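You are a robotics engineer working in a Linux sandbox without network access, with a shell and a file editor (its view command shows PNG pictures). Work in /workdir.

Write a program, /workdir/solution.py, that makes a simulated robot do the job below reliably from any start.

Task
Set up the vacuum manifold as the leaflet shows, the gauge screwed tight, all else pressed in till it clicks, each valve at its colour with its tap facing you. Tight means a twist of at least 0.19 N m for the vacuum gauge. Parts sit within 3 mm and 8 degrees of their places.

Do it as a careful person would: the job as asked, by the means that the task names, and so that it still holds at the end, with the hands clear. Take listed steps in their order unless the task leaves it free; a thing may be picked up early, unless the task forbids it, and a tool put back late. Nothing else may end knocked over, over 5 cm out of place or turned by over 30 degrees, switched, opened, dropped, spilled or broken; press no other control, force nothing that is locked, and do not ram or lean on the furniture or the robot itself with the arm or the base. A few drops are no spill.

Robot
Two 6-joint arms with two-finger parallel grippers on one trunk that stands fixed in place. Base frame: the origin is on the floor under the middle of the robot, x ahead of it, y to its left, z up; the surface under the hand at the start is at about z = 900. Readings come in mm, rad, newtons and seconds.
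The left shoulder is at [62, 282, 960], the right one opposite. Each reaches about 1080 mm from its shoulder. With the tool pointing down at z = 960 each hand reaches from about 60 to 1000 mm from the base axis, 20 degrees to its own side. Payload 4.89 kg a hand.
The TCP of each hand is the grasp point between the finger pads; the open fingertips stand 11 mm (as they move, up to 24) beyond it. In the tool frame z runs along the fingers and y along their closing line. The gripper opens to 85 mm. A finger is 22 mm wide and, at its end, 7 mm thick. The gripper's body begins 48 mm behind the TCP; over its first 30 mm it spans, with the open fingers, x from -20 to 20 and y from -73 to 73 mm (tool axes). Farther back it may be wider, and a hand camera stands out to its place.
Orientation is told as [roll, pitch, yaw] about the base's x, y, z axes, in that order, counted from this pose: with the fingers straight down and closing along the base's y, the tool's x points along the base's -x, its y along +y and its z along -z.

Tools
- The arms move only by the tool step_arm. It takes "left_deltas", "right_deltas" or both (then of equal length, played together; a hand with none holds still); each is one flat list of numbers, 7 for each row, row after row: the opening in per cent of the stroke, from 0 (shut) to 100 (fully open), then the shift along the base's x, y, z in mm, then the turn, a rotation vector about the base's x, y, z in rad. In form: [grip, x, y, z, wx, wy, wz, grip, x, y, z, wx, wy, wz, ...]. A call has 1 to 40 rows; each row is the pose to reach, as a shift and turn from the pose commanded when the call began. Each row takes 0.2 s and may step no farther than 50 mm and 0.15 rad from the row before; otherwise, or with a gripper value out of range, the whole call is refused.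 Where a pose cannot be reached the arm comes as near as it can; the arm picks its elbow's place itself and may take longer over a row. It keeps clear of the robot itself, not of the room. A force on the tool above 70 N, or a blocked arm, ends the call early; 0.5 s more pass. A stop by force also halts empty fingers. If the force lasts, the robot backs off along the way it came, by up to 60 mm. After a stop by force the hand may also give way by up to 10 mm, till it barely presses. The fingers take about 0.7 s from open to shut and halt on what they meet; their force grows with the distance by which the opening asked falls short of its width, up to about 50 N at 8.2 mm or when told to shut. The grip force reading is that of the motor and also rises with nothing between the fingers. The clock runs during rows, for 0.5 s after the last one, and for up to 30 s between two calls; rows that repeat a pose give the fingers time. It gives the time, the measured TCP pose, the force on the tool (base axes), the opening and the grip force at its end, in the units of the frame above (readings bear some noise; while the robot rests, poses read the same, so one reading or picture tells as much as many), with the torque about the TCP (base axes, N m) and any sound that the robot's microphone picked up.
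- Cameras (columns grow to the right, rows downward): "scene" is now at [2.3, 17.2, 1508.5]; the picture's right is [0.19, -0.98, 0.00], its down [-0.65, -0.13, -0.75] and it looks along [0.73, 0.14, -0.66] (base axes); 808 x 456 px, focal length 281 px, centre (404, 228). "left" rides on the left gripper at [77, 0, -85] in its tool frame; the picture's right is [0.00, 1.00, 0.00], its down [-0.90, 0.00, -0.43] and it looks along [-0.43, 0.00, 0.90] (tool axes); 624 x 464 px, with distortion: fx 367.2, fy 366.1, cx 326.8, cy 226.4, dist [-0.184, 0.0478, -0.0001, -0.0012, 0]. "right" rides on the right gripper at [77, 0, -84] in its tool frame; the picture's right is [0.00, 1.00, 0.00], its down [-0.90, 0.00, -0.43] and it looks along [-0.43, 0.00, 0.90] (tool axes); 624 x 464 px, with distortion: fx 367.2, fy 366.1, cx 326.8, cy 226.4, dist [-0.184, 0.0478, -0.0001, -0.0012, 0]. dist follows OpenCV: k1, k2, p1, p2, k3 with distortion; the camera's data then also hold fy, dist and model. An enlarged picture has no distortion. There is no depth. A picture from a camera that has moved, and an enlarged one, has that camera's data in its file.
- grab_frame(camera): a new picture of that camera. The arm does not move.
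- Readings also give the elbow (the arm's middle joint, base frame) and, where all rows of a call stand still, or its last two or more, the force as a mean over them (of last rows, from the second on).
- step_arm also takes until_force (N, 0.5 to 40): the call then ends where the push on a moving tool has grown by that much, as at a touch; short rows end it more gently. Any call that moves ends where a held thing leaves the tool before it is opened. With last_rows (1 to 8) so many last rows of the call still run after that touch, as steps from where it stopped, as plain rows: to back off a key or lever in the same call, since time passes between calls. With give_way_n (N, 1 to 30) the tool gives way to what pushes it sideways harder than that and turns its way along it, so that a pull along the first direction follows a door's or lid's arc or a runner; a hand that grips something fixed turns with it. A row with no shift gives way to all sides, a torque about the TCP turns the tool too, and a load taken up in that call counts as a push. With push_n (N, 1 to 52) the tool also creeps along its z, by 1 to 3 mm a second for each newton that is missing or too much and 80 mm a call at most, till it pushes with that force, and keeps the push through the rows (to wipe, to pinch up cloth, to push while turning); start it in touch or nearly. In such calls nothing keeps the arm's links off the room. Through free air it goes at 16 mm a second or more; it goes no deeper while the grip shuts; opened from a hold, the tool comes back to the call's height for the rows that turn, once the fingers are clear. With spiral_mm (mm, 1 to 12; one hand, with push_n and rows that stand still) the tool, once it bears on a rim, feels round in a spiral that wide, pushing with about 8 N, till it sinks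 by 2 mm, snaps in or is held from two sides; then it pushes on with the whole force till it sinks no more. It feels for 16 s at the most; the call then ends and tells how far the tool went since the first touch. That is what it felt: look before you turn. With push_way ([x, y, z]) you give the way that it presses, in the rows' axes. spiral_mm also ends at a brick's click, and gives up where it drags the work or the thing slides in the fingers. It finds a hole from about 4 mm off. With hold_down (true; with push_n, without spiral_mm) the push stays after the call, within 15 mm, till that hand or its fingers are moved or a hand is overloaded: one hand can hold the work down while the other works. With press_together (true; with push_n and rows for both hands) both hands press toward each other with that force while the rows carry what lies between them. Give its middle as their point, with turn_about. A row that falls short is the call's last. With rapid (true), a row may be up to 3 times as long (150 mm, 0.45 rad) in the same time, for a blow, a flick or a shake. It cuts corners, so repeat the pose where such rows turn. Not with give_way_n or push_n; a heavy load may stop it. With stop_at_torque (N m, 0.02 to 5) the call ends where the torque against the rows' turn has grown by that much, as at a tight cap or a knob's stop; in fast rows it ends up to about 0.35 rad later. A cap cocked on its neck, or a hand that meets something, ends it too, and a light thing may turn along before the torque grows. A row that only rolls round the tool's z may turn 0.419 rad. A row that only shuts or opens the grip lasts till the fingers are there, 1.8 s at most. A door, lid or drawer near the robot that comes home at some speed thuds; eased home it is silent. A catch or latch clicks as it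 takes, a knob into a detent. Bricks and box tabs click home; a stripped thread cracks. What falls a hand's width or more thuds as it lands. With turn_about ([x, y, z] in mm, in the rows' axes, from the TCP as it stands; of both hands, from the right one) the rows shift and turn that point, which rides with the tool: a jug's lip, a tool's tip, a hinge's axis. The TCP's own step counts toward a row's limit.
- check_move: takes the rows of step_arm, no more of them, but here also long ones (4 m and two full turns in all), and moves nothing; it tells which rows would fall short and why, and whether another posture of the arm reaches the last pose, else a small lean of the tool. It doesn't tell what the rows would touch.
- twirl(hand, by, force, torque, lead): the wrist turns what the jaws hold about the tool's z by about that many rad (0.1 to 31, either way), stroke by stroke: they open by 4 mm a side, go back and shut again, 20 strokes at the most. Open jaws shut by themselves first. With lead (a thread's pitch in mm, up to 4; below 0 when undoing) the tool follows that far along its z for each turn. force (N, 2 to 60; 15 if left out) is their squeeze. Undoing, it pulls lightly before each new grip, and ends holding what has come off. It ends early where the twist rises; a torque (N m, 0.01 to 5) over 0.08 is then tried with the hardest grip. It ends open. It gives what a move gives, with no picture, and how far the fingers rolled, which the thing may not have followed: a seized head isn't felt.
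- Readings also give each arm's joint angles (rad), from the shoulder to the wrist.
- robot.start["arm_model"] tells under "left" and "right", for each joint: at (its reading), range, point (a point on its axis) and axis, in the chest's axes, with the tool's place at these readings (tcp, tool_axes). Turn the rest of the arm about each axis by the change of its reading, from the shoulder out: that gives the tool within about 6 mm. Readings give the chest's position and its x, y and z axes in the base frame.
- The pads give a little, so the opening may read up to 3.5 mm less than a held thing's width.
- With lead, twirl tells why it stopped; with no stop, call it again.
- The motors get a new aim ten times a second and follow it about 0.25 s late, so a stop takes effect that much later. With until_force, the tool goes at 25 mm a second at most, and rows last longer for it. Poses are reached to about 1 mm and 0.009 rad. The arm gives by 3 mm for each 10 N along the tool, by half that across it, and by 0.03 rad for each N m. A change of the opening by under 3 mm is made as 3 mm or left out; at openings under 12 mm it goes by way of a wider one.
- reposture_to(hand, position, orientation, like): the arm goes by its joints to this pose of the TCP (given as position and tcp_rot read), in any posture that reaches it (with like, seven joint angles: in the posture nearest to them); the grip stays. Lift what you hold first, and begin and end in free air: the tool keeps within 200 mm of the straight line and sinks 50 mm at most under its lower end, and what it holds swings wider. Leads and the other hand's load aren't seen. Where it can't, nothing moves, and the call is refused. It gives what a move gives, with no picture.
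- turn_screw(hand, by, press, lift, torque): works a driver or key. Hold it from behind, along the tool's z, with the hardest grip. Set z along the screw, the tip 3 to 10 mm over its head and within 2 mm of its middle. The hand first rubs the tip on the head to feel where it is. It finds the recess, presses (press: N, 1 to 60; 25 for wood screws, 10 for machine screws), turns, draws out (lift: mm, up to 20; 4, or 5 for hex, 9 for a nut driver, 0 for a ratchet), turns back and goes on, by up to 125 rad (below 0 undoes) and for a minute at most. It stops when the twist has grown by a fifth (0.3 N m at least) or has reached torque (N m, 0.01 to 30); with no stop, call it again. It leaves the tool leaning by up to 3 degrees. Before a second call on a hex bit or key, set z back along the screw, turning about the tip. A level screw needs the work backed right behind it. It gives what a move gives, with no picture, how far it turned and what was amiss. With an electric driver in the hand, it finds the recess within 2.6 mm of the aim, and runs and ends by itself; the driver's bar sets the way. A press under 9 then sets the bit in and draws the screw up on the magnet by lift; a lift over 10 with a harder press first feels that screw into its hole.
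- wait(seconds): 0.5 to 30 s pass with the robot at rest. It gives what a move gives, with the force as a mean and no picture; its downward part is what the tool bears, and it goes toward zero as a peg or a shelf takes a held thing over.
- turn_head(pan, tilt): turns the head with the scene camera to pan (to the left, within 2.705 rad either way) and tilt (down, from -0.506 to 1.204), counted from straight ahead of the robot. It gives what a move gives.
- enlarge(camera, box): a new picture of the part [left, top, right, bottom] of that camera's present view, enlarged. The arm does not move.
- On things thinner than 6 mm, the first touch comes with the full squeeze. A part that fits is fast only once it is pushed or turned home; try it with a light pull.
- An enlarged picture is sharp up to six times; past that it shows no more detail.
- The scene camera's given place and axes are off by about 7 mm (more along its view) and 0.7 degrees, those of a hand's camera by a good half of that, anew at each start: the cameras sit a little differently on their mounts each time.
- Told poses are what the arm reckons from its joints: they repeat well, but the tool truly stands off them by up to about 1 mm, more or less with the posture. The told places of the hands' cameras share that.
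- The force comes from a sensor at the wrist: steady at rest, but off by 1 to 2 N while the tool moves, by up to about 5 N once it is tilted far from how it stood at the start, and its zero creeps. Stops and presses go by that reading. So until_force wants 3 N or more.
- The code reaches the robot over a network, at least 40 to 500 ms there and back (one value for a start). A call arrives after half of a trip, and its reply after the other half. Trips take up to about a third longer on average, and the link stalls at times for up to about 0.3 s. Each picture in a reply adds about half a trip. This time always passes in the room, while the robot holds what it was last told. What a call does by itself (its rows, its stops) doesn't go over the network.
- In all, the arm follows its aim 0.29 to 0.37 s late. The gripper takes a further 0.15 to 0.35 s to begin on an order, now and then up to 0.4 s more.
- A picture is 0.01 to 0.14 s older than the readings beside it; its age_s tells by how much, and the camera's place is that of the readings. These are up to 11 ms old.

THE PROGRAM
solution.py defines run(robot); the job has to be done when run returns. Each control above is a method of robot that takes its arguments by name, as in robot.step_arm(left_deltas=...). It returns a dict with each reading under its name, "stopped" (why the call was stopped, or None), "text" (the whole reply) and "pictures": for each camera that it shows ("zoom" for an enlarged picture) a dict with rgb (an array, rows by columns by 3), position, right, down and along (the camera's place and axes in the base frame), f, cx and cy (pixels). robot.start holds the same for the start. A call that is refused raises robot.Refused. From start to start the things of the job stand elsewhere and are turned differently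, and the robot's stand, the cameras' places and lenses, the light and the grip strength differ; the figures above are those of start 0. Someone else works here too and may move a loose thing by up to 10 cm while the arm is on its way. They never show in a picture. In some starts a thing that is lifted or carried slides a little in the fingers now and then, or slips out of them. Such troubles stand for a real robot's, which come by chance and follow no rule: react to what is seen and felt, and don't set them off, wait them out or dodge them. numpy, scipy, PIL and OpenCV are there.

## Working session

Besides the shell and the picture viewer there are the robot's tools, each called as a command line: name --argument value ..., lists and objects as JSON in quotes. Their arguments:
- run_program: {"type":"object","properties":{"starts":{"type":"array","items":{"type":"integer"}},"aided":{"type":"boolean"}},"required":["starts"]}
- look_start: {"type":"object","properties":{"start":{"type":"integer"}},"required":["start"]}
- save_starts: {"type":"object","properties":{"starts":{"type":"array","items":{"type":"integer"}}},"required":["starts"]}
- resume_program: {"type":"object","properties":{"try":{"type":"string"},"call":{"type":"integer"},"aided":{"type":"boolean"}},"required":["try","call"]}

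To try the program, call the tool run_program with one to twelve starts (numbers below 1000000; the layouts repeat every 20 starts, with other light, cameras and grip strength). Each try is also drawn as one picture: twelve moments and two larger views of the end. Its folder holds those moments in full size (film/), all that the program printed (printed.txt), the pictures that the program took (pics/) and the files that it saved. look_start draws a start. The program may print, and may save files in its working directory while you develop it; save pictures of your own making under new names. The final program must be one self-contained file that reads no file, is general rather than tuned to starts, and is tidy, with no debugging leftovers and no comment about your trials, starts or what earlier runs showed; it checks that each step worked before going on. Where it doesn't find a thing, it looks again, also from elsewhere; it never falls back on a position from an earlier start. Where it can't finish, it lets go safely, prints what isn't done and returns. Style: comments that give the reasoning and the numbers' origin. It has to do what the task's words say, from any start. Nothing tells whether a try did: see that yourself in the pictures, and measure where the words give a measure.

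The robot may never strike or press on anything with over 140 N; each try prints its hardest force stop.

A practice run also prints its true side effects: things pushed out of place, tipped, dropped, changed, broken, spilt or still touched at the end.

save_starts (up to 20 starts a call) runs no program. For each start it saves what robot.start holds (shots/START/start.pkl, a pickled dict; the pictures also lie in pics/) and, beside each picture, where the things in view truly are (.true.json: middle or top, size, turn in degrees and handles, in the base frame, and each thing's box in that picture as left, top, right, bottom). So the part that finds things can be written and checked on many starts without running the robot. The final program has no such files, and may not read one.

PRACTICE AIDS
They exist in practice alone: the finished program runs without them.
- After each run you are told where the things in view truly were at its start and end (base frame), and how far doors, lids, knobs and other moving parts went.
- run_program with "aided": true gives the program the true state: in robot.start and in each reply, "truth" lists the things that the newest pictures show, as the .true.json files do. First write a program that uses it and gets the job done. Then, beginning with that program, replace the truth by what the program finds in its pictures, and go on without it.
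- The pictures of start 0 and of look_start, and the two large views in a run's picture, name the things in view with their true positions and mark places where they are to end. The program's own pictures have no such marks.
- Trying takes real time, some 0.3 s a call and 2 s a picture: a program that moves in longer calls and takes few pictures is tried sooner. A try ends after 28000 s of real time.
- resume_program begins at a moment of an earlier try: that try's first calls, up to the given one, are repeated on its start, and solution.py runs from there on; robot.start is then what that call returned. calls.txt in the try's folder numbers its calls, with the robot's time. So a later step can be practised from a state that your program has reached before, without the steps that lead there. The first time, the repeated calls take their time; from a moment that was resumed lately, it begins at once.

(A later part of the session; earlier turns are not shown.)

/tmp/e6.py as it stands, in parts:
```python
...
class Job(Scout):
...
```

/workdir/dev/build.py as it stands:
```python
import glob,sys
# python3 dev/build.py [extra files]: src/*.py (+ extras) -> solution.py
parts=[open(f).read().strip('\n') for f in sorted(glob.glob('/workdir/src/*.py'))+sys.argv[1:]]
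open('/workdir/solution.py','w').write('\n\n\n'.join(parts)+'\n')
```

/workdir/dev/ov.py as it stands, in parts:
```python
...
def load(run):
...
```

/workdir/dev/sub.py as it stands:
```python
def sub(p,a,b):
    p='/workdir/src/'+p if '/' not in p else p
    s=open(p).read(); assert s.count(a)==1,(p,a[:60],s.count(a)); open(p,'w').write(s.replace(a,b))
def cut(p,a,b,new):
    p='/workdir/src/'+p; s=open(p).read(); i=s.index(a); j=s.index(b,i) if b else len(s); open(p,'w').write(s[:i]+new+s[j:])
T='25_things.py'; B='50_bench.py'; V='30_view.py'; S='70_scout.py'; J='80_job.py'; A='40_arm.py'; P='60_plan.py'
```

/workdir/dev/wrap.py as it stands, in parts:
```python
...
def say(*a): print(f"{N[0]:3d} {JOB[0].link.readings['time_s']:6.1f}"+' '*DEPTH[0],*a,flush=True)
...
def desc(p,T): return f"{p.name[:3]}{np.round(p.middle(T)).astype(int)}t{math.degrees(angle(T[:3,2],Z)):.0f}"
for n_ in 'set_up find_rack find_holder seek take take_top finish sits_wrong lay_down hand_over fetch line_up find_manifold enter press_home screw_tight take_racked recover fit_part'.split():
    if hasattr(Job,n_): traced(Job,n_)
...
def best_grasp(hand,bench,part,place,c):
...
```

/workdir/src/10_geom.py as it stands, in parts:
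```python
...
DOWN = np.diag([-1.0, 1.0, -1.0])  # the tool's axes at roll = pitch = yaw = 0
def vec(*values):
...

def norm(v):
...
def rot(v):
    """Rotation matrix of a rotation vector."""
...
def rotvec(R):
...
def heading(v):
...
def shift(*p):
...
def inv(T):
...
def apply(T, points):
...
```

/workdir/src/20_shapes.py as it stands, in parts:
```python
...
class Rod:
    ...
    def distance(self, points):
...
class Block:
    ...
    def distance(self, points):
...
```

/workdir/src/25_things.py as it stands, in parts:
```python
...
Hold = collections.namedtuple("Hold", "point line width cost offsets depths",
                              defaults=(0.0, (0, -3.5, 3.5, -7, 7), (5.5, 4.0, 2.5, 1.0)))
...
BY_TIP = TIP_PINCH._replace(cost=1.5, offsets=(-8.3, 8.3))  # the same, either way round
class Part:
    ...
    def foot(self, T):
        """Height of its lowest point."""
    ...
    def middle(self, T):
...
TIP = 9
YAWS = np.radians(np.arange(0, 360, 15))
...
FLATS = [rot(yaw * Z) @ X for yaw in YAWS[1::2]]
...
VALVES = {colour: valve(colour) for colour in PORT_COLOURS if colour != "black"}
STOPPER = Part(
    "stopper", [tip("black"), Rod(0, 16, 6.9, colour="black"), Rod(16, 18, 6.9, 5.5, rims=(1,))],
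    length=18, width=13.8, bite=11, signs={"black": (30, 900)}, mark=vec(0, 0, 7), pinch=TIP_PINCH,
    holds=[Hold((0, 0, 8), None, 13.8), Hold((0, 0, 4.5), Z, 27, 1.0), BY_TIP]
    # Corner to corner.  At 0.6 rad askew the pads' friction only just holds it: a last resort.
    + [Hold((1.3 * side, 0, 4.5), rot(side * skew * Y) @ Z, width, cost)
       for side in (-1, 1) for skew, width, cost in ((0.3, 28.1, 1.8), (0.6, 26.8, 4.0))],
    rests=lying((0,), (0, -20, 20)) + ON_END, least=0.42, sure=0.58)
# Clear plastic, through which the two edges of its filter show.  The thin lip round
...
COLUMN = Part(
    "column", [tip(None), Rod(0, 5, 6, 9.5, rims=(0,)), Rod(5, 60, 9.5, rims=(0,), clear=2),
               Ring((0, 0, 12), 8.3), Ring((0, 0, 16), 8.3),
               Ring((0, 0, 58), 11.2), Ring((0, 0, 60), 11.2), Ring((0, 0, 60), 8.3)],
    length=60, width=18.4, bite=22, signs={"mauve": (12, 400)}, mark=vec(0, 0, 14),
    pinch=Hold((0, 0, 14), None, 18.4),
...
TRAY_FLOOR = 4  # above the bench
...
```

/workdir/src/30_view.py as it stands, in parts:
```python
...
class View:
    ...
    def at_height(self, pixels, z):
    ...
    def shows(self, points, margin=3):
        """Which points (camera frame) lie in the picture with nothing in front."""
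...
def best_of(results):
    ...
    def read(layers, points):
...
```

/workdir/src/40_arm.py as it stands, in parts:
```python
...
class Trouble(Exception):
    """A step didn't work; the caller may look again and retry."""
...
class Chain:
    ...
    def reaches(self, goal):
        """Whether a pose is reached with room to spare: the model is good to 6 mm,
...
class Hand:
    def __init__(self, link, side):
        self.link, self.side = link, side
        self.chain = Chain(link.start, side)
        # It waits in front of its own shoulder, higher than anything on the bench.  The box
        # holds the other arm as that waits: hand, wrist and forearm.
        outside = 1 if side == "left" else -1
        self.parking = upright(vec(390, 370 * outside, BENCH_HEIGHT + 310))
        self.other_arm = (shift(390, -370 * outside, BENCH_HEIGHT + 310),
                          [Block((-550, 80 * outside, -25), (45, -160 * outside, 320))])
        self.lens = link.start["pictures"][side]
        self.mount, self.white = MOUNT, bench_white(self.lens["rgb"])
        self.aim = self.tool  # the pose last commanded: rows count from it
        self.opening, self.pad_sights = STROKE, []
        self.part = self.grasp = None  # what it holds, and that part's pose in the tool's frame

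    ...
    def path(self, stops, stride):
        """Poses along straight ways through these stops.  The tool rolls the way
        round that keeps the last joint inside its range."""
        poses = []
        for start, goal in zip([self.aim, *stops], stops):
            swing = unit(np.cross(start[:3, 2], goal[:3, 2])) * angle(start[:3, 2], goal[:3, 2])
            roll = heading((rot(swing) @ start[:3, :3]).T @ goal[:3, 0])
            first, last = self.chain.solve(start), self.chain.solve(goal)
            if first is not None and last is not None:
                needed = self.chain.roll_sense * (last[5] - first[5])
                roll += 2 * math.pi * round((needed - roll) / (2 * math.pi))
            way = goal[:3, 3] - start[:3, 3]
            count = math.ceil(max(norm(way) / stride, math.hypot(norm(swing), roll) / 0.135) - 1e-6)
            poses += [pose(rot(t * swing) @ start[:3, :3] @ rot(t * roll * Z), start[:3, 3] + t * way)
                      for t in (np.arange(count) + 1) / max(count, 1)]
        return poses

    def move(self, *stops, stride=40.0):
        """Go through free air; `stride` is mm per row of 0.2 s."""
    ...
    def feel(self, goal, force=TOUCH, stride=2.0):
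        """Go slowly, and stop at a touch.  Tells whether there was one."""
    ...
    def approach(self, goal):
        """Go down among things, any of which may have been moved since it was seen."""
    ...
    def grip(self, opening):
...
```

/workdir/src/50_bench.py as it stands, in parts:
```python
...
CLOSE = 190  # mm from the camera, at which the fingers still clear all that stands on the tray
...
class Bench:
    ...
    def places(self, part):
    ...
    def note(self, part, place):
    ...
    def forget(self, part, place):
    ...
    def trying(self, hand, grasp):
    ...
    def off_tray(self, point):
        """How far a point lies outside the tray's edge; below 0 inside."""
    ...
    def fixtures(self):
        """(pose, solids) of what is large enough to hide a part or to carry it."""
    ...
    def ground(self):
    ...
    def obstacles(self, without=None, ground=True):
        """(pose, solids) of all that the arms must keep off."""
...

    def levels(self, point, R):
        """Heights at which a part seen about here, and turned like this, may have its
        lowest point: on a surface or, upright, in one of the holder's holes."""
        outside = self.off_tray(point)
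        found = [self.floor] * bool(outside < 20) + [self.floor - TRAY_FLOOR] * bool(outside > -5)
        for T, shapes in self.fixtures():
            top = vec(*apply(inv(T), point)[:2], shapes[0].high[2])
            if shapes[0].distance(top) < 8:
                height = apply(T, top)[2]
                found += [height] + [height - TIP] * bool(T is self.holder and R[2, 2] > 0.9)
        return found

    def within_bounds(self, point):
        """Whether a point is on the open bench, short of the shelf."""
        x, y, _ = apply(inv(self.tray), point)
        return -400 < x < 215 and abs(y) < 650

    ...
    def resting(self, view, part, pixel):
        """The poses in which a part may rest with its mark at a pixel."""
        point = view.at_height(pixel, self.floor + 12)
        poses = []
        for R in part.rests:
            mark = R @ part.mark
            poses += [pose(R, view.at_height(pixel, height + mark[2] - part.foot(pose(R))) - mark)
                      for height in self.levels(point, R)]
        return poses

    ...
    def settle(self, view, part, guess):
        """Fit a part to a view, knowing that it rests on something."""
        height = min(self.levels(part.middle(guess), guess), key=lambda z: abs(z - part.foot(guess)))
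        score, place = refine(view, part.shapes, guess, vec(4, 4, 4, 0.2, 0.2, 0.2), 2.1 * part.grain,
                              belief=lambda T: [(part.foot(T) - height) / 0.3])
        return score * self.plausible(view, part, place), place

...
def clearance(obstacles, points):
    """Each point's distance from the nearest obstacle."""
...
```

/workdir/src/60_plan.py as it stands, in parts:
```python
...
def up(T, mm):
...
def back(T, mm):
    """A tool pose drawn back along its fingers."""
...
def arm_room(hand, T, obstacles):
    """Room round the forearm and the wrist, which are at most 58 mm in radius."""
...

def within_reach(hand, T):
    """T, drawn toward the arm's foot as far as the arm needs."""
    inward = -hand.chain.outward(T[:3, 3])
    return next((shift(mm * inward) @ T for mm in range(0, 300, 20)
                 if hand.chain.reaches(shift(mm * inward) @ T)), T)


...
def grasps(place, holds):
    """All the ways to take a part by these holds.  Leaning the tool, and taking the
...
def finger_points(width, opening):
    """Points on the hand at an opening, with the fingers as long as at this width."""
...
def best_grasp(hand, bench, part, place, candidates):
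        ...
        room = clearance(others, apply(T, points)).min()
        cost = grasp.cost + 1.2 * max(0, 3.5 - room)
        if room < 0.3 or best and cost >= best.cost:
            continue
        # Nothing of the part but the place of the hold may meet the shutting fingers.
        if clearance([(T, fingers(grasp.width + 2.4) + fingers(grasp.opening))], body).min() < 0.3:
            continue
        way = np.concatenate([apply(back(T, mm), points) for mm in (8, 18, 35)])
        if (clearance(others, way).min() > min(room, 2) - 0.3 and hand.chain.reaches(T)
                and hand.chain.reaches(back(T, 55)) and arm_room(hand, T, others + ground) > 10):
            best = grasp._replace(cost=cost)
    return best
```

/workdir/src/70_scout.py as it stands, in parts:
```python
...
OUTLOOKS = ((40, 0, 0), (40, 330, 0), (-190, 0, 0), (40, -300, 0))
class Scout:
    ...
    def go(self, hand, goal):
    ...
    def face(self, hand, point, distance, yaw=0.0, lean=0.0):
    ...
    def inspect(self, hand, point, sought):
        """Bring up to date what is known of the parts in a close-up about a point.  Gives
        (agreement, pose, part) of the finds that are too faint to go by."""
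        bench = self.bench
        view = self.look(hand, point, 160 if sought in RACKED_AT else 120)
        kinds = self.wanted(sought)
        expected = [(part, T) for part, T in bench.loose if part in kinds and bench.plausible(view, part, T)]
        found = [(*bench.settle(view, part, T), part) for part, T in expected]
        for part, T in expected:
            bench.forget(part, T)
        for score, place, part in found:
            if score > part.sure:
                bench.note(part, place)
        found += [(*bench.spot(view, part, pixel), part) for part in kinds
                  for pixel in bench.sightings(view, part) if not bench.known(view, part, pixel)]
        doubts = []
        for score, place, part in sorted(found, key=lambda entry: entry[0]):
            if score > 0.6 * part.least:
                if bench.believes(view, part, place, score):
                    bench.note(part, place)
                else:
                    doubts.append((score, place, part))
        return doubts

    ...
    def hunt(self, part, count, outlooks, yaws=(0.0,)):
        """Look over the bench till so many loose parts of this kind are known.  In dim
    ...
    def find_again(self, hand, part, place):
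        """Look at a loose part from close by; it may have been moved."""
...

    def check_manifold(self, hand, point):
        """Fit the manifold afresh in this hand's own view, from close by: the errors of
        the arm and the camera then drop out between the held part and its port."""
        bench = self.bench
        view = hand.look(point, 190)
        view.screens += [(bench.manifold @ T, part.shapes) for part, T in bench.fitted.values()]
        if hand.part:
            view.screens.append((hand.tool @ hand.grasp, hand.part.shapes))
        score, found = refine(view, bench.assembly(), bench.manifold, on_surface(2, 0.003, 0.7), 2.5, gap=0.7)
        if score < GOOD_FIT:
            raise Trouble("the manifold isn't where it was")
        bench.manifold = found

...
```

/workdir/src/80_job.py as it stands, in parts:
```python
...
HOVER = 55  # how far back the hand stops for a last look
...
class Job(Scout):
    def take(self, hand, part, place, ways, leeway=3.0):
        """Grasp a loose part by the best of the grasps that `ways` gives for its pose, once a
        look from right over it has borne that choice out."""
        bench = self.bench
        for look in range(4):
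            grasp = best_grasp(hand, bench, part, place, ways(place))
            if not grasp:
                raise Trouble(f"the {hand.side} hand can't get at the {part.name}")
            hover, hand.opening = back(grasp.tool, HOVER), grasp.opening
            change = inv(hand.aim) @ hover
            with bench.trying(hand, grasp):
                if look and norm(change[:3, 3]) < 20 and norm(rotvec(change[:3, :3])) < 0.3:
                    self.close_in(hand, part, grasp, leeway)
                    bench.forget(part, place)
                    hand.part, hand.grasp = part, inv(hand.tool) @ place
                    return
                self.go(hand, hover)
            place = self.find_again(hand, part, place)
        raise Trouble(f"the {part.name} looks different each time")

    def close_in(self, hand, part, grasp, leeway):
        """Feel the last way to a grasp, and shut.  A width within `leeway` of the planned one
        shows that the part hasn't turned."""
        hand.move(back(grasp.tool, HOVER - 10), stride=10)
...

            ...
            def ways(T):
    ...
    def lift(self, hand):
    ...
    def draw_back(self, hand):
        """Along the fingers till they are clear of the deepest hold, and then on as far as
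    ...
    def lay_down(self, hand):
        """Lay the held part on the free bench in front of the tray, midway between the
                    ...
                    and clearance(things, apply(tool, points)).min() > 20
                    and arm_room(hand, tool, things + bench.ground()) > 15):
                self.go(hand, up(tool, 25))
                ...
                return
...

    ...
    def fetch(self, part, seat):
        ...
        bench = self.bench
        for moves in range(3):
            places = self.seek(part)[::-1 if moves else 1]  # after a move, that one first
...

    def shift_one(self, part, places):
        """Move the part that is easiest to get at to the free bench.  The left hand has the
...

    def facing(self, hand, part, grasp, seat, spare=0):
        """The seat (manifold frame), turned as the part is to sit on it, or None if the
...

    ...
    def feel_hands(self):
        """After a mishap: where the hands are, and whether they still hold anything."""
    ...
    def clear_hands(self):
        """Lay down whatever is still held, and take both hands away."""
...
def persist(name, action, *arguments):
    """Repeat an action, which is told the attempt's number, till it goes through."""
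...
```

View /workdir/v/a.png

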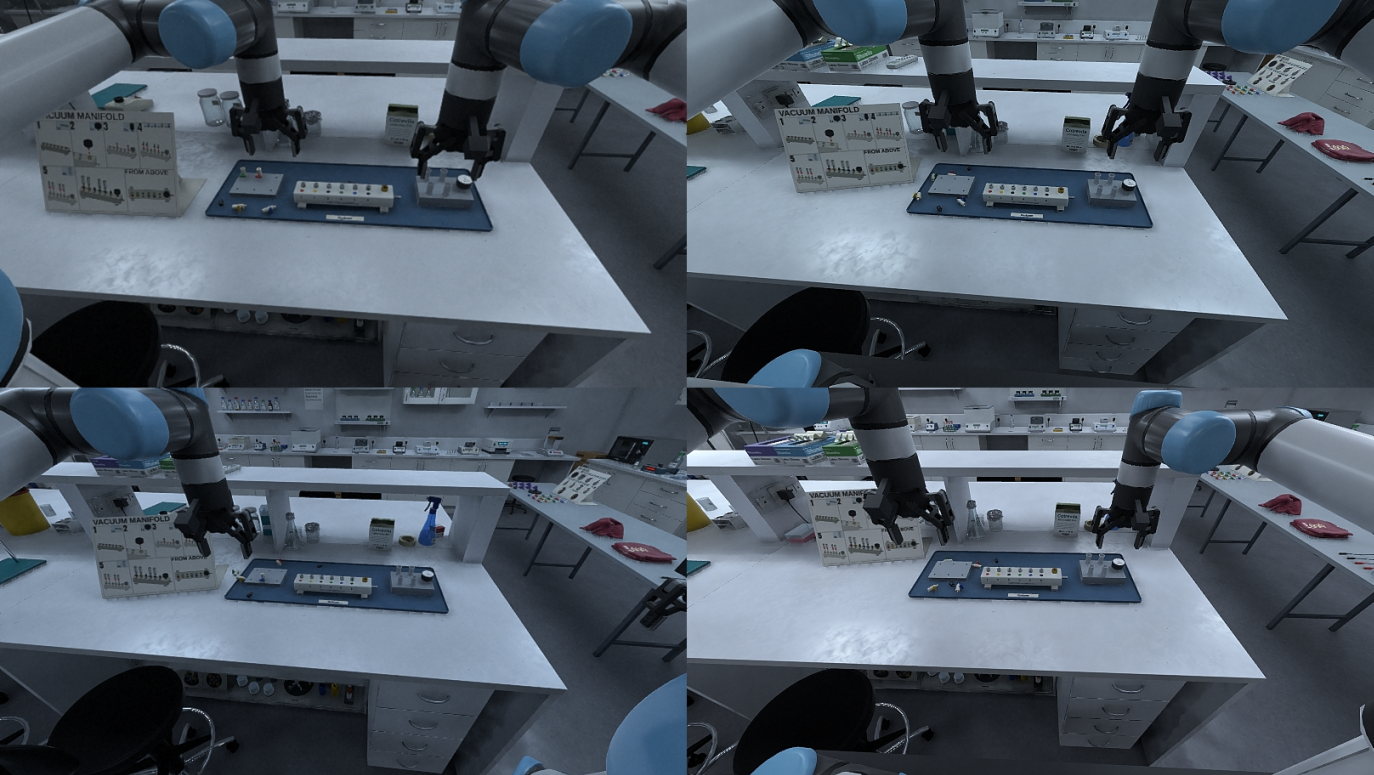

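```bash
cd /workdir && cat dev/t_rec.py; python3 - <<'EOF'
__name__='x'
exec(open('/workdir/dev/ov.py').read())
for run,n0,n1 in (('036_start0',701,790),('036_start15',897,990)):
    d,D=load(run); print(run); first=1
    for e in D['views']:
        if n0<e['n']<n1:
            for x in e['truth'] or []:
                if x['name']=='binding column' and 985<x['centre'][2]<1010:
                    if first: print(x); first=0
                    print(e['n'],e['side'][0],round(norm(e['camera'][:3,3]-x['centre'])),end=' | ')
    print()
EOF
```

```text
import sys; A_=sys.argv[1:]; sys.argv=['x']
exec(open('/workdir/dev/ov.py').read())
def state(d,n):
    dumps=sorted((int(f.split('/s')[-1][:-4]),f) for f in glob.glob(d+'/s[0-9]*.pkl')); return bench_of(([f for k,f in dumps if k<=n] or [dumps[0][1]])[-1])
ims=[]
for a in A_:
    if not a.isdigit():
        if a in PARTS: part=PARTS[a]
        else: d,D=load(a)
        continue
    n=int(a); v=view_of(d,D,n); b=state(d,n); b.loose=[(p,T) for p,T in b.loose if p is not part or b.in_rack(p,T)]; v.screens+=b.screens(); t=time.time()
    P=list(b.sightings(v,part)); R=[b.spot(v,part,p) for p in P] if v.f>400 else []
    print(n,f'{time.time()-t:.1f}s',len(P),[f'{s:.2f} '+desc(part,T) for s,T in R if s>.25] if v.f>400 else [v.at_height(p,b.floor+12)[:2].round().tolist() for p in P])
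    ims.append(label(draw(v,[(part.shapes,inv(v.camera)@T) for s,T in R if s>.3],gap=1.5),n))
sheet(ims[:9],3,560)
036_start0
{'name': 'binding column', 'centre': [617.0, 45.0, 996.0], 'size': [19.0, 19.0, 69.0], 'yaw': 22.0, 'tilt': 101, 'foot_top_z': [976.0, 1015.0]}
707 l 321 | 708 l 321 | 711 l 352 | 712 l 352 | 715 l 303 | 716 l 303 | 721 r 231 | 722 r 231 | 725 r 336 | 726 r 336 | 731 l 431 | 732 l 431 | 735 l 264 | 736 l 264 | 737 l 264 | 738 l 264 | 739 l 264 | 742 l 225 | 743 l 225 | 744 l 225 | 748 l 194 | 751 l 206 | 754 l 451 | 757 l 362 | 758 l 362 | 759 l 362 | 760 l 362 | 761 l 362 | 766 r 203 | 772 l 205 | 777 r 317 | 781 r 99 | 789 r 215 | 
036_start15
{'name': 'binding column', 'centre': [762.0, 48.0, 1003.0], 'size': [19.0, 19.0, 69.0], 'yaw': -163.0, 'tilt': 86, 'foot_top_z': [989.0, 1017.0]}
903 l 313 | 904 l 313 | 909 r 211 | 910 r 211 | 913 r 334 | 914 r 334 | 919 l 421 | 920 l 421 | 921 l 421 | 922 l 421 | 925 l 257 | 926 l 257 | 927 l 257 | 928 l 257 | 929 l 257 | 930 l 257 | 931 l 257 | 932 l 257 | 933 l 257 | 934 l 257 | 935 l 257 | 936 l 257 | 937 l 257 | 938 l 257 | 941 l 204 | 944 l 204 | 947 l 217 | 948 l 217 | 949 l 217 | 950 l 217 | 951 l 217 | 952 l 217 | 953 l 217 | 954 l 217 | 955 l 217 | 956 l 217 | 957 l 217 | 960 l 197 | 966 r 185 | 971 l 443 | 972 l 443 | 973 l 443 | 974 l 443 | 977 l 355 | 978 l 355 | 979 l 355 | 980 l 355 | 981 l 355 | 982 l 355 | 983 l 355 | 984 l 355 | 989 r 308 | 
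```

```bash
cd /workdir && python3 dev/ov.py 036_start0 707 721 735 036_start15 903 909 925 raw
```

```text
(no output)
```

View /workdir/v/a.png

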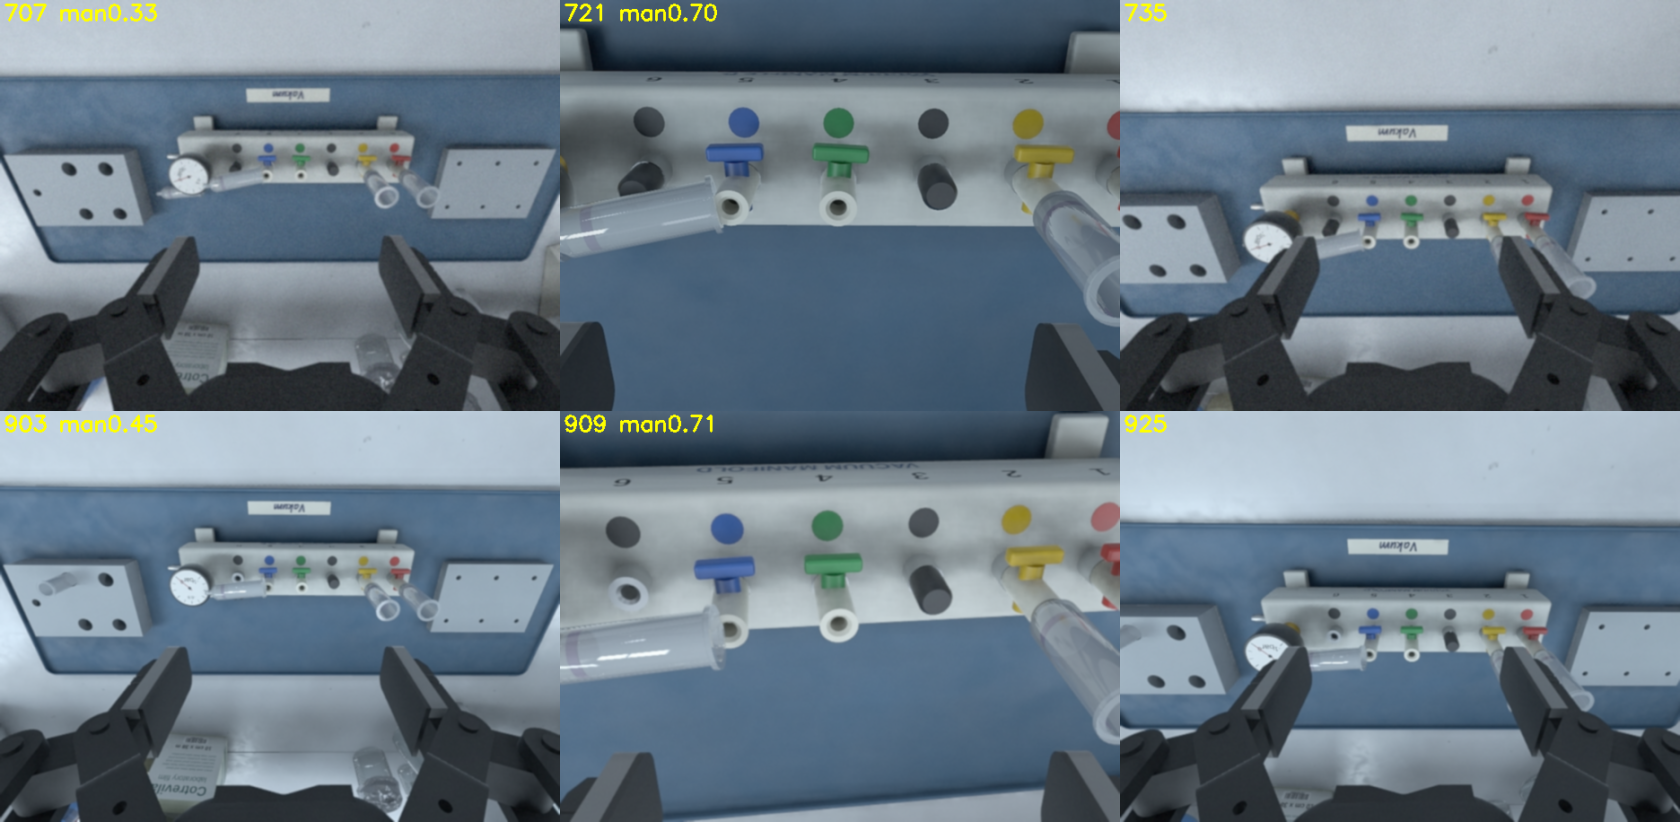

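```bash
cd /workdir && rm -rf /tmp/src_v3 && cp -r src /tmp/src_v3 && cat > /tmp/e11.py <<'EOF'
exec(open('/workdir/dev/sub.py').read())
sub(A,'vec(390, 370 * outside,','vec(390, 470 * outside,'); sub(A,'shift(390, -370 * outside,','shift(390, -470 * outside,')
cut(B,'    def levels(self, point, R):','    def within_bounds','''    def levels(self, part, R, point_at):
        """Heights at which a part, turned like this, may have its lowest point: on a surface,
        upright in one of the holder's holes or, being a long column, across the parts on the
        manifold.  `point_at` tells where the part would be for each height."""
        outside = self.off_tray(point_at(self.floor))
        found = [self.floor] * bool(outside < 20) + [self.floor - TRAY_FLOOR] * bool(outside > -5)
        for T, (body, *_) in self.fixtures():
            rises = [0]
            if T is self.holder and R[2, 2] > 0.9:
                rises += [-TIP]
            if T is self.manifold and part is COLUMN:
                rises += [12, 21, 30, 39]  # from the ports' tops to the valves'
            for height in apply(T, body.high)[2] + np.array(rises):
                if body.distance(vec(*apply(inv(T), point_at(height))[:2], body.high[2])) < 8:
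                    found.append(height)
        return found

''')
sub(B,'''        point = view.at_height(pixel, self.floor + 12)
        poses = []
''','''        poses = []
''')
sub(B,'for height in self.levels(point, R)]','for height in self.levels(part, R, lambda z: view.at_height(pixel, z + 12))]')
sub(B,'''        height = min(self.levels(part.middle(guess), guess), key=lambda z: abs(z - part.foot(guess)))
''','''        heights = self.levels(part, guess, lambda z: part.middle(guess))
        height = min(heights, key=lambda z: abs(z - part.foot(guess)))
        doubt = 4 if height > self.manifold[2, 3] - 4 else 0.3
''')
sub(B,'(part.foot(T) - height) / 0.3]','(part.foot(T) - height) / doubt]')
sub(B,'''                point = view.at_height(pixel, self.floor + 12)
                tops = [view.at_height(pixel, z + 12) for z in self.levels(point, DOWN)]
                if (self.within_bounds(point) and view.shows(apply(inv(view.camera), tops)).any()
''','''                heights = self.levels(part, DOWN, lambda z: view.at_height(pixel, z + 12))
                tops = [view.at_height(pixel, z + 12) for z in heights]
                if (self.within_bounds(tops[0]) and view.shows(apply(inv(view.camera), tops)).any()
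''')
sub(P,'''        if (clearance(others, way).min() > min(room, 2) - 0.3 and hand.chain.reaches(T)
                and hand.chain.reaches(back(T, 18)) and arm_room(hand, T, others + ground) > 10):
''','''        if (clearance(others, way).min() > min(room, 2) - 0.3 and hand.chain.reaches(T)
                and hand.chain.reaches(back(T, 18)) and arm_clears(hand, T, others + ground)):
''')
sub(P,'''def within_reach(hand, T):''','''def arm_clears(hand, T, obstacles):
    """Whether the arm has room at a pose, and as it draws back from there."""
    return all(arm_room(hand, back(T, mm), obstacles) > 12 for mm in (0, HOVER))


def within_reach(hand, T):''')
sub(J,'and arm_room(hand, tool, things + bench.ground()) > 15):','and arm_clears(hand, tool, things + bench.ground())):')
sub(J,'''                bench.note(part, place)
                self.face(hand, part.middle(place), CLOSE, heading(-hand.aim[:3, 0]))
                self.inspect(hand, part.middle(place), part)
                return
''','''                return self.look_after(hand, part, place)
''')
sub(S,'''    def check_manifold(self, hand, point):''','''    def look_after(self, hand, part, place):
        """See how a part has come to lie that was left about here."""
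        self.bench.note(part, place)
        self.face(hand, part.middle(place), CLOSE, heading(-hand.aim[:3, 0]))
        self.inspect(hand, part.middle(place), part)

    def check_manifold(self, hand, point):''')
cut(J,'    def shift_one(self, part, places):','    def facing(','''    def easiest(self, part, places, ways):
        """(hand, place) for the best of these grasps, or None.  The left hand has the edge,
        as most loose parts lie on its side."""
        options = []
        for (hand, handicap), place in itertools.product(((self.left, 0), (self.right, 0.4)), places):
            grasp = best_grasp(hand, self.bench, part, place, ways(place))
            if grasp and grasp.cost < 5:  # a dearer one all but grazes something
                options.append((-grasp.cost - handicap, (hand, place)))
        return best_of(options)[1]

    def shift_one(self, part, places):
        """Move the part that is easiest to get at to the free bench, or else drag it out."""
        def holds(place):
            return grasps(place, part.holds)

        choice = self.easiest(part, places, holds)
        if not choice:
            return self.drag_out(part, places)
        hand, place = choice
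        self.take(hand, part, place, holds, leeway=np.inf)
        self.lay_down(self.lift(hand))

    def drag_out(self, part, places):
        """Where the fingers can't get round a part, their tips press on it and draw it along
        to where it has more room.  Rubber grips it better than the bench does."""
        bench, hold = self.bench, part.holds[0]

        def touches(place):
            local = place[:3, :3].T
            top = hold.point + local @ ((hold.width / 2 + 1) * Z)
            return grasps(place, [Hold(top, local @ line, 0, depths=(0,)) for line in FLATS[:6]])

        choice = self.easiest(part, places, touches)
        if not choice:
            raise Trouble(f"neither hand can get at the {part.name}")
        hand = choice[0]
        place, touch = self.come_over(hand, part, choice[1], touches)
        others = bench.obstacles(without=(part, place), ground=False)
        points = np.r_[apply(place, part.hull), apply(touch.tool, finger_points(0, touch.opening))]
        way = max((30 * rot(yaw * Z) @ X for yaw in YAWS),
                  key=lambda way: sum(clearance(others, points + t * way).min() for t in (0.1, 0.3, 1)))
        with bench.trying(hand, touch.tool):
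            hand.grip(5)  # the gap between the tips keeps it from rolling
            hand.approach(back(touch.tool, 10))
            if hand.feel(back(touch.tool, -6), stride=1):
                hand.move(up(hand.aim, -2), stride=1)  # about 4 N
                hand.feel(shift(way) @ hand.aim, 10.0)
            self.draw_back(hand)
        bench.forget(part, place)
        self.look_after(hand, part, shift(way) @ place)

''')
cut(J,'    def take(self, hand, part, place, ways, leeway=3.0):','    def close_in','''    def come_over(self, hand, part, place, ways):
        """Bring the hand over the best of the grasps that `ways` gives for a loose part's pose,
        till a look from there bears that choice out.  Gives the pose and the grasp."""
        for look in range(4):
            grasp = best_grasp(hand, self.bench, part, place, ways(place))
            if not grasp:
                raise Trouble(f"the {hand.side} hand can't get at the {part.name}")
            hover, hand.opening = within_reach(hand, back(grasp.tool, HOVER)), grasp.opening
            change = inv(hand.aim) @ hover
            if look and norm(change[:3, 3]) < 25 and norm(rotvec(change[:3, :3])) < 0.3:
                return place, grasp
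            with self.bench.trying(hand, grasp.tool):
                self.go(hand, hover)
            place = self.find_again(hand, part, place)
        raise Trouble(f"the {part.name} looks different each time")

    def take(self, hand, part, place, ways, leeway=3.0):
        place, grasp = self.come_over(hand, part, place, ways)
        with self.bench.trying(hand, grasp.tool):
            self.close_in(hand, part, grasp, leeway)
        self.bench.forget(part, place)
        hand.part, hand.grasp = part, inv(hand.tool) @ place

''')
sub(T,'''    holds=[Hold((0, 0, 8), None, 13.8), Hold((0, 0, 4.5), Z, 27, 1.0), BY_TIP]
    # Corner to corner.  At 0.6 rad askew the pads' friction only just holds it: a last resort.
    + [Hold((1.3 * side, 0, 4.5), rot(side * skew * Y) @ Z, width, cost)
       for side in (-1, 1) for skew, width, cost in ((0.3, 28.1, 1.8), (0.6, 26.8, 4.0))],
''','''    holds=[Hold((0, 0, 8), None, 13.8), Hold((0, 0, 4.5), Z, 27, 1.0), BY_TIP]
    # Corner to corner, no more askew than the pads' friction holds with ease.
    + [Hold((1.3 * side, 0, 4.5), rot(side * 0.3 * Y) @ Z, 28.1, 1.8) for side in (-1, 1)],
''')
sub(J,'for moves in range(3):','for moves in range(4):')
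EOF
python3 /tmp/e11.py && python3 dev/build.py && python3 dev/lint.py | tail -1
python3 - <<'EOF'
import pickle
for r,a,b in (('036_start0',701,800),('036_start15',897,1000)):
    D=pickle.load(open(f'/workdir/runs/{r}/dbg.pkl','rb'))
EOF
python3 dev/t_rec.py column 036_start0 707 708 711 712 715 716 735 036_start15 903 904 925 2>&1 | cut -c1-250
```

```text
max line 110 lines 2159 triple blank 0
707 0.1s 10 [[611.0, 268.0], [654.0, 12.0], [529.0, 101.0], [672.0, -70.0], [804.0, 468.0], [648.0, -48.0], [529.0, 113.0], [807.0, 447.0], [605.0, -161.0], [605.0, -214.0]]
708 36.2s 20 ['0.27 col[576 224 998]t115h-88', '0.47 col[617  46 996]t99h99', '0.32 col[530  90 914]t88h-90', '0.29 col[662 -47 925]t111h92', '0.36 col[530 129 916]t82h91', '0.26 col[532 128 927]t114h88', '0.34 col[533 129 916]t82h91']
711 0.2s 55 [[602.0, 60.0], [637.0, -27.0], [532.0, 109.0], [852.0, 305.0], [630.0, -80.0], [570.0, 71.0], [869.0, 292.0], [860.0, 196.0], [849.0, 159.0], [674.0, -71.0], [842.0, 399.0], [862.0, 263.0], [826.0, 354.0], [811.0, 236.0], [669.0, -111.0]
712 19.4s 8 ['0.30 col[ 582  112 1010]t113h89', '0.27 col[608  27 996]t89h-175', '0.27 col[608  27 996]t90h-175', '0.32 col[532 101 921]t65h-89', '0.36 col[669 -56 914]t90h95', '0.35 col[532 134 926]t112h92', '0.26 col[532 139 927]t114h92']
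715 0.0s 4 [[601.0, 284.0], [635.0, 50.0], [531.0, 100.0], [670.0, -68.0]]
716 6.9s 4 ['0.29 col[623  51 976]t85h91', '0.32 col[531  86 925]t110h-91', '0.36 col[534 120 921]t65h88']
735 0.0s 4 [[633.0, 282.0], [675.0, -70.0], [602.0, -183.0], [602.0, 337.0]]
903 0.0s 4 [[761.0, 268.0], [679.0, 106.0], [797.0, 12.0], [680.0, 127.0]]
904 12.0s 6 ['0.33 col[ 723  218 1011]t114h-85', '0.41 col[765  48 995]t98h92', '0.33 col[679  92 917]t82h-91', '0.33 col[682  92 917]t82h-91', '0.27 col[681 128 928]t114h88', '0.35 col[682 128 917]t82h90']
925 0.0s 4 [[826.0, -3.0], [781.0, 280.0], [677.0, 100.0], [677.0, 113.0]]
```

View /workdir/v/a.png

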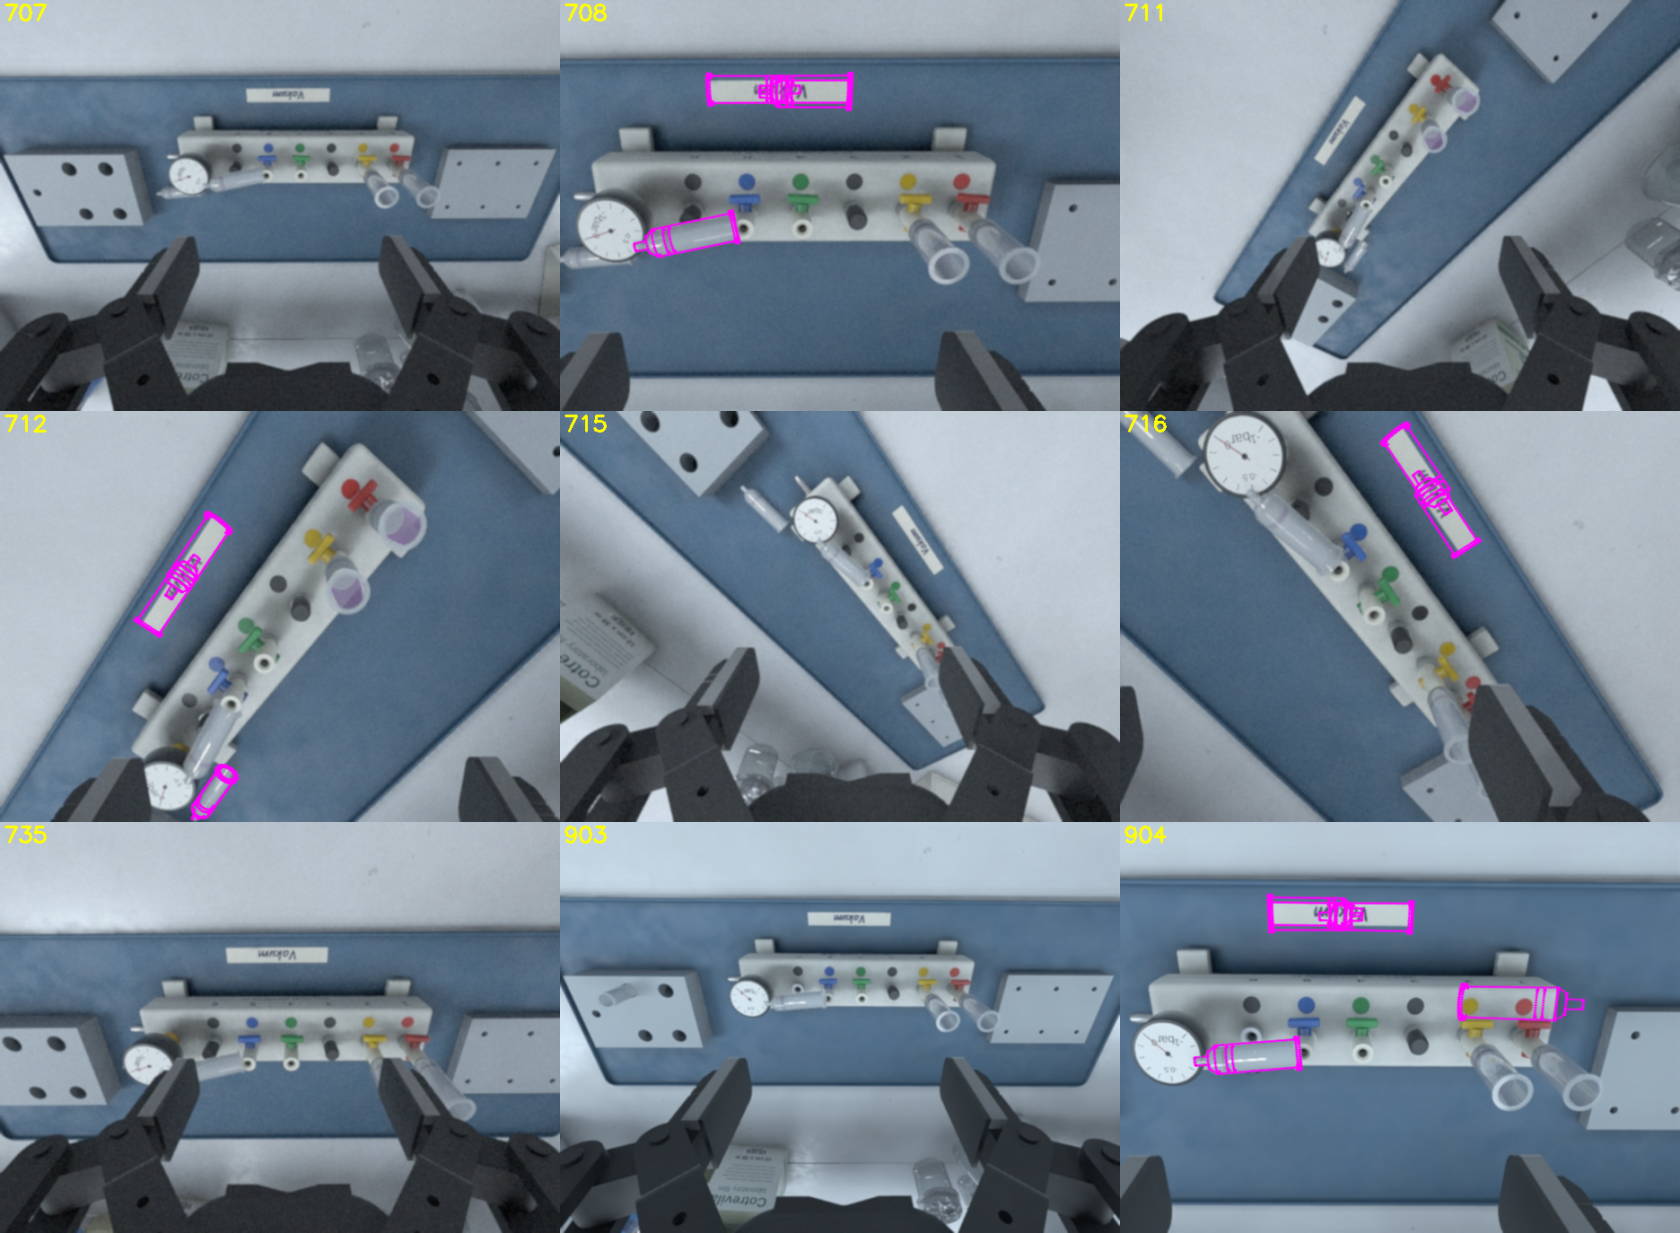

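```bash
cd /workdir && sed -i "s/for n_ in 'set_up /for n_ in 'drag_out set_up /" dev/wrap.py && cat > dev/x15.py <<'EOF'
# drag each loose stopper and two valves once; then fit both stoppers
def main(robot):
    j=Job(robot); b=j.bench
    persist('look',j.get_ready); j.hunt(STOPPER,2,OUTLOOKS)
    todo=[(p,T) for p,T in b.loose if p is STOPPER]+[(p,T) for p,T in b.loose if p in VALVES.values() and T[2,2]<.8][:2]
    for p,T in todo:
        try:
            j.drag_out(p,[T]); tr=[(x['centre'],x['tilt']) for x in j.link.readings.get('truth') or [] if p.name.split()[0] in x['name']]
            say('!! DRAG',desc(p,T),'->',[desc(p,U) for U in b.places(p) if norm(U[:3,3]-T[:3,3])<70])
        except Trouble as e: say('!! FAIL',desc(p,T),e); j.feel_hands()
    j.clear_hands()
EOF
python3 dev/build.py dev/wrap.py dev/x15.py
```

```text
(no output)
```

run_program --starts '[0,8,12]' --aided true

```text
start 0: the program ran to its end; ended at 229 s after 101 calls; force stops 0; side effects: none; picture: runs/037_start0/film.png
truly, at the start (base frame, mm): vacuum gauge middle [657.0, -248.0, 950.0], turned -90.0 degrees; luer stopper middle [635.0, 515.0, 911.0], turned 25.0 degrees; luer stopper middle [709.0, 73.0, 911.0], turned -106.0 degrees; red luer valve middle [661.0, 306.0, 912.0], turned -45.0 degrees; yellow luer valve middle [617.0, 465.0, 931.0], turned -90.0 degrees; green luer valve middle [687.0, 465.0, 931.0], turned -90.0 degrees; blue luer valve middle [557.0, 349.0, 912.0], turned 72.0 degrees; binding column middle [622.0, -140.0, 942.0], turned -90.0 degrees; binding column middle [622.0, -190.0, 942.0], turned -90.0 degrees; binding column middle [692.0, -140.0, 942.0], turned -90.0 degrees; binding column middle [692.0, -190.0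, 942.0], turned -90.0 degrees; vacuum manifold middle [607.0, 108.0, 934.0], turned -90.0 degrees; valve holder middle [657.0, 410.0, 912.0], turned -90.0 degrees; manifold tray middle [657.0, 110.0, 906.0], turned -90.0 degrees
truly, at the end (base frame, mm): vacuum gauge middle [657.0, -248.0, 950.0], turned -90.0 degrees; luer stopper middle [642.0, 506.0, 911.0], turned -58.0 degrees; luer stopper middle [726.0, 68.0, 911.0], turned -18.0 degrees; red luer valve middle [684.0, 286.0, 912.0], turned -37.0 degrees; yellow luer valve middle [618.0, 465.0, 931.0], turned -90.0 degrees; green luer valve middle [688.0, 465.0, 931.0], turned -90.0 degrees; blue luer valve middle [561.0, 342.0, 912.0], turned 86.0 degrees; binding column middle [622.0, -140.0, 942.0], turned -90.0 degrees; binding column middle [622.0, -190.0, 942.0], turned -90.0 degrees; binding column middle [692.0, -140.0, 942.0], turned -90.0 degrees; binding column middle [692.0, -190.0, 942.0], turned -90.0 degrees; valve holder middle [657.0, 410.0, 912.0], turned -90.0 degrees
truly, parts that move: film box flap turns from 0 (shut) to 120 (open) degrees: 16 at the start, 16 to 16 on the way, 16 at the end
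 60  120.0 !! DRAG sto[711  74 911]t90 -> ['sto[726  68 911]t89']
 75  160.3 !! DRAG sto[636 515 911]t91 -> ['sto[643 506 911]t90']
 87  189.5 !! DRAG red[665 303 911]t91 -> ['red[680 289 911]t90']
 99  220.6 !! DRAG blu[560 354 912]t92 -> ['blu[562 347 911]t91']
cpu 56

start 8: the program ran to its end; ended at 182 s after 100 calls; force stops 0; side effects: none; picture: runs/037_start8/film.png
truly, at the start (base frame, mm): vacuum gauge middle [807.0, -248.0, 950.0], turned -90.0 degrees; luer stopper middle [857.0, 87.0, 911.0], turned -112.0 degrees; luer stopper middle [786.0, 504.0, 911.0], turned 64.0 degrees; red luer valve middle [835.0, 305.0, 912.0], turned -52.0 degrees; yellow luer valve middle [695.0, 453.0, 912.0], turned -91.0 degrees; green luer valve middle [880.0, 438.0, 912.0], turned 177.0 degrees; blue luer valve middle [729.0, 300.0, 912.0], turned 33.0 degrees; binding column middle [772.0, -140.0, 942.0], turned -90.0 degrees; binding column middle [772.0, -190.0, 942.0], turned -90.0 degrees; binding column middle [842.0, -140.0, 942.0], turned -90.0 degrees; binding column middle [842.0, -190.0, 942.0], turned -90.0 degrees; vacuum manifold middle [757.0, 108.0, 934.0], turned -90.0 degrees
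truly, at the end (base frame, mm): vacuum gauge middle [807.0, -248.0, 950.0], turned -90.0 degrees; luer stopper middle [861.0, 93.0, 911.0], turned 73.0 degrees; luer stopper middle [785.0, 503.0, 911.0], turned 65.0 degrees; red luer valve middle [843.0, 292.0, 917.0], turned -60.0 degrees; yellow luer valve middle [695.0, 453.0, 912.0], turned -91.0 degrees; green luer valve middle [880.0, 438.0, 912.0], turned 177.0 degrees; blue luer valve middle [729.0, 300.0, 912.0], turned 33.0 degrees; binding column middle [772.0, -140.0, 942.0], turned -90.0 degrees; binding column middle [772.0, -190.0, 942.0], turned -90.0 degrees; binding column middle [842.0, -140.0, 942.0], turned -90.0 degrees; binding column middle [842.0, -190.0, 942.0], turned -90.0 degrees
 61   87.5 !! DRAG sto[856  88 911]t90 -> ['sto[861  93 911]t90']
 73  113.3 !! DRAG sto[786 504 911]t91 -> ['sto[785 503 911]t89']
 85  140.4 !! DRAG red[836 302 912]t91 -> ['red[843 292 913]t89']
 98  169.8 !! DRAG gre[875 438 912]t92 -> ['gre[876 439 912]t92']
cpu 52

start 12: the program ran to its end; ended at 209 s after 112 calls; force stops 0; side effects: none; picture: runs/037_start12/film.png
truly, at the start (base frame, mm): vacuum gauge middle [757.0, -298.0, 950.0], turned -90.0 degrees; luer stopper middle [866.0, 23.0, 911.0], turned 68.0 degrees; luer stopper middle [644.0, 365.0, 911.0], turned 13.0 degrees; red luer valve middle [879.0, 334.0, 912.0], turned -93.0 degrees; yellow luer valve middle [732.0, 467.0, 916.0], turned -93.0 degrees; green luer valve middle [876.0, 453.0, 912.0], turned 131.0 degrees; blue luer valve middle [717.0, 360.0, 931.0], turned -90.0 degrees; binding column middle [722.0, -190.0, 942.0], turned -90.0 degrees; binding column middle [722.0, -240.0, 942.0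], turned -90.0 degrees; binding column middle [792.0, -190.0, 942.0], turned -90.0 degrees; binding column middle [792.0, -240.0, 942.0], turned -90.0 degrees; valve holder middle [757.0, 360.0, 912.0], turned -90.0 degrees; column holder middle [757.0, -240.0, 921.0], turned -90.0 degrees; vacuum manifold middle [707.0, 58.0, 934.0], turned -90.0 degrees; manifold tray middle [757.0, 60.0, 906.0], turned -90.0 degrees
truly, at the end (base frame, mm): vacuum gauge middle [757.0, -298.0, 950.0], turned -90.0 degrees; luer stopper middle [864.0, 24.0, 911.0], turned 152.0 degrees; luer stopper middle [645.0, 366.0, 911.0], turned 101.0 degrees; red luer valve middle [879.0, 334.0, 912.0], turned -93.0 degrees; yellow luer valve middle [731.0, 466.0, 916.0], turned -92.0 degrees; green luer valve middle [876.0, 453.0, 912.0], turned 131.0 degrees; blue luer valve middle [718.0, 360.0, 931.0], turned -90.0 degrees; binding column middle [722.0, -190.0, 942.0], turned -90.0 degrees; binding column middle [722.0, -240.0, 942.0], turned -90.0 degrees; binding column middle [792.0, -190.0, 942.0], turned -90.0 degrees; binding column middle [792.0, -240.0, 942.0], turned -90.0 degrees
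 69  105.4 !! DRAG sto[645 365 910]t90 -> ['sto[645 366 910]t90']
 82  129.7  !! the stopper looks different each time
 82  129.7 !! FAIL sto[866  23 910]t90 the stopper looks different each time
 95  161.5 !! DRAG gre[873 457 910]t92 -> ['gre[873 457 910]t91']
110  200.2 !! DRAG yel[728 468 916]t108 -> ['yel[727 467 915]t106']
cpu 77
```

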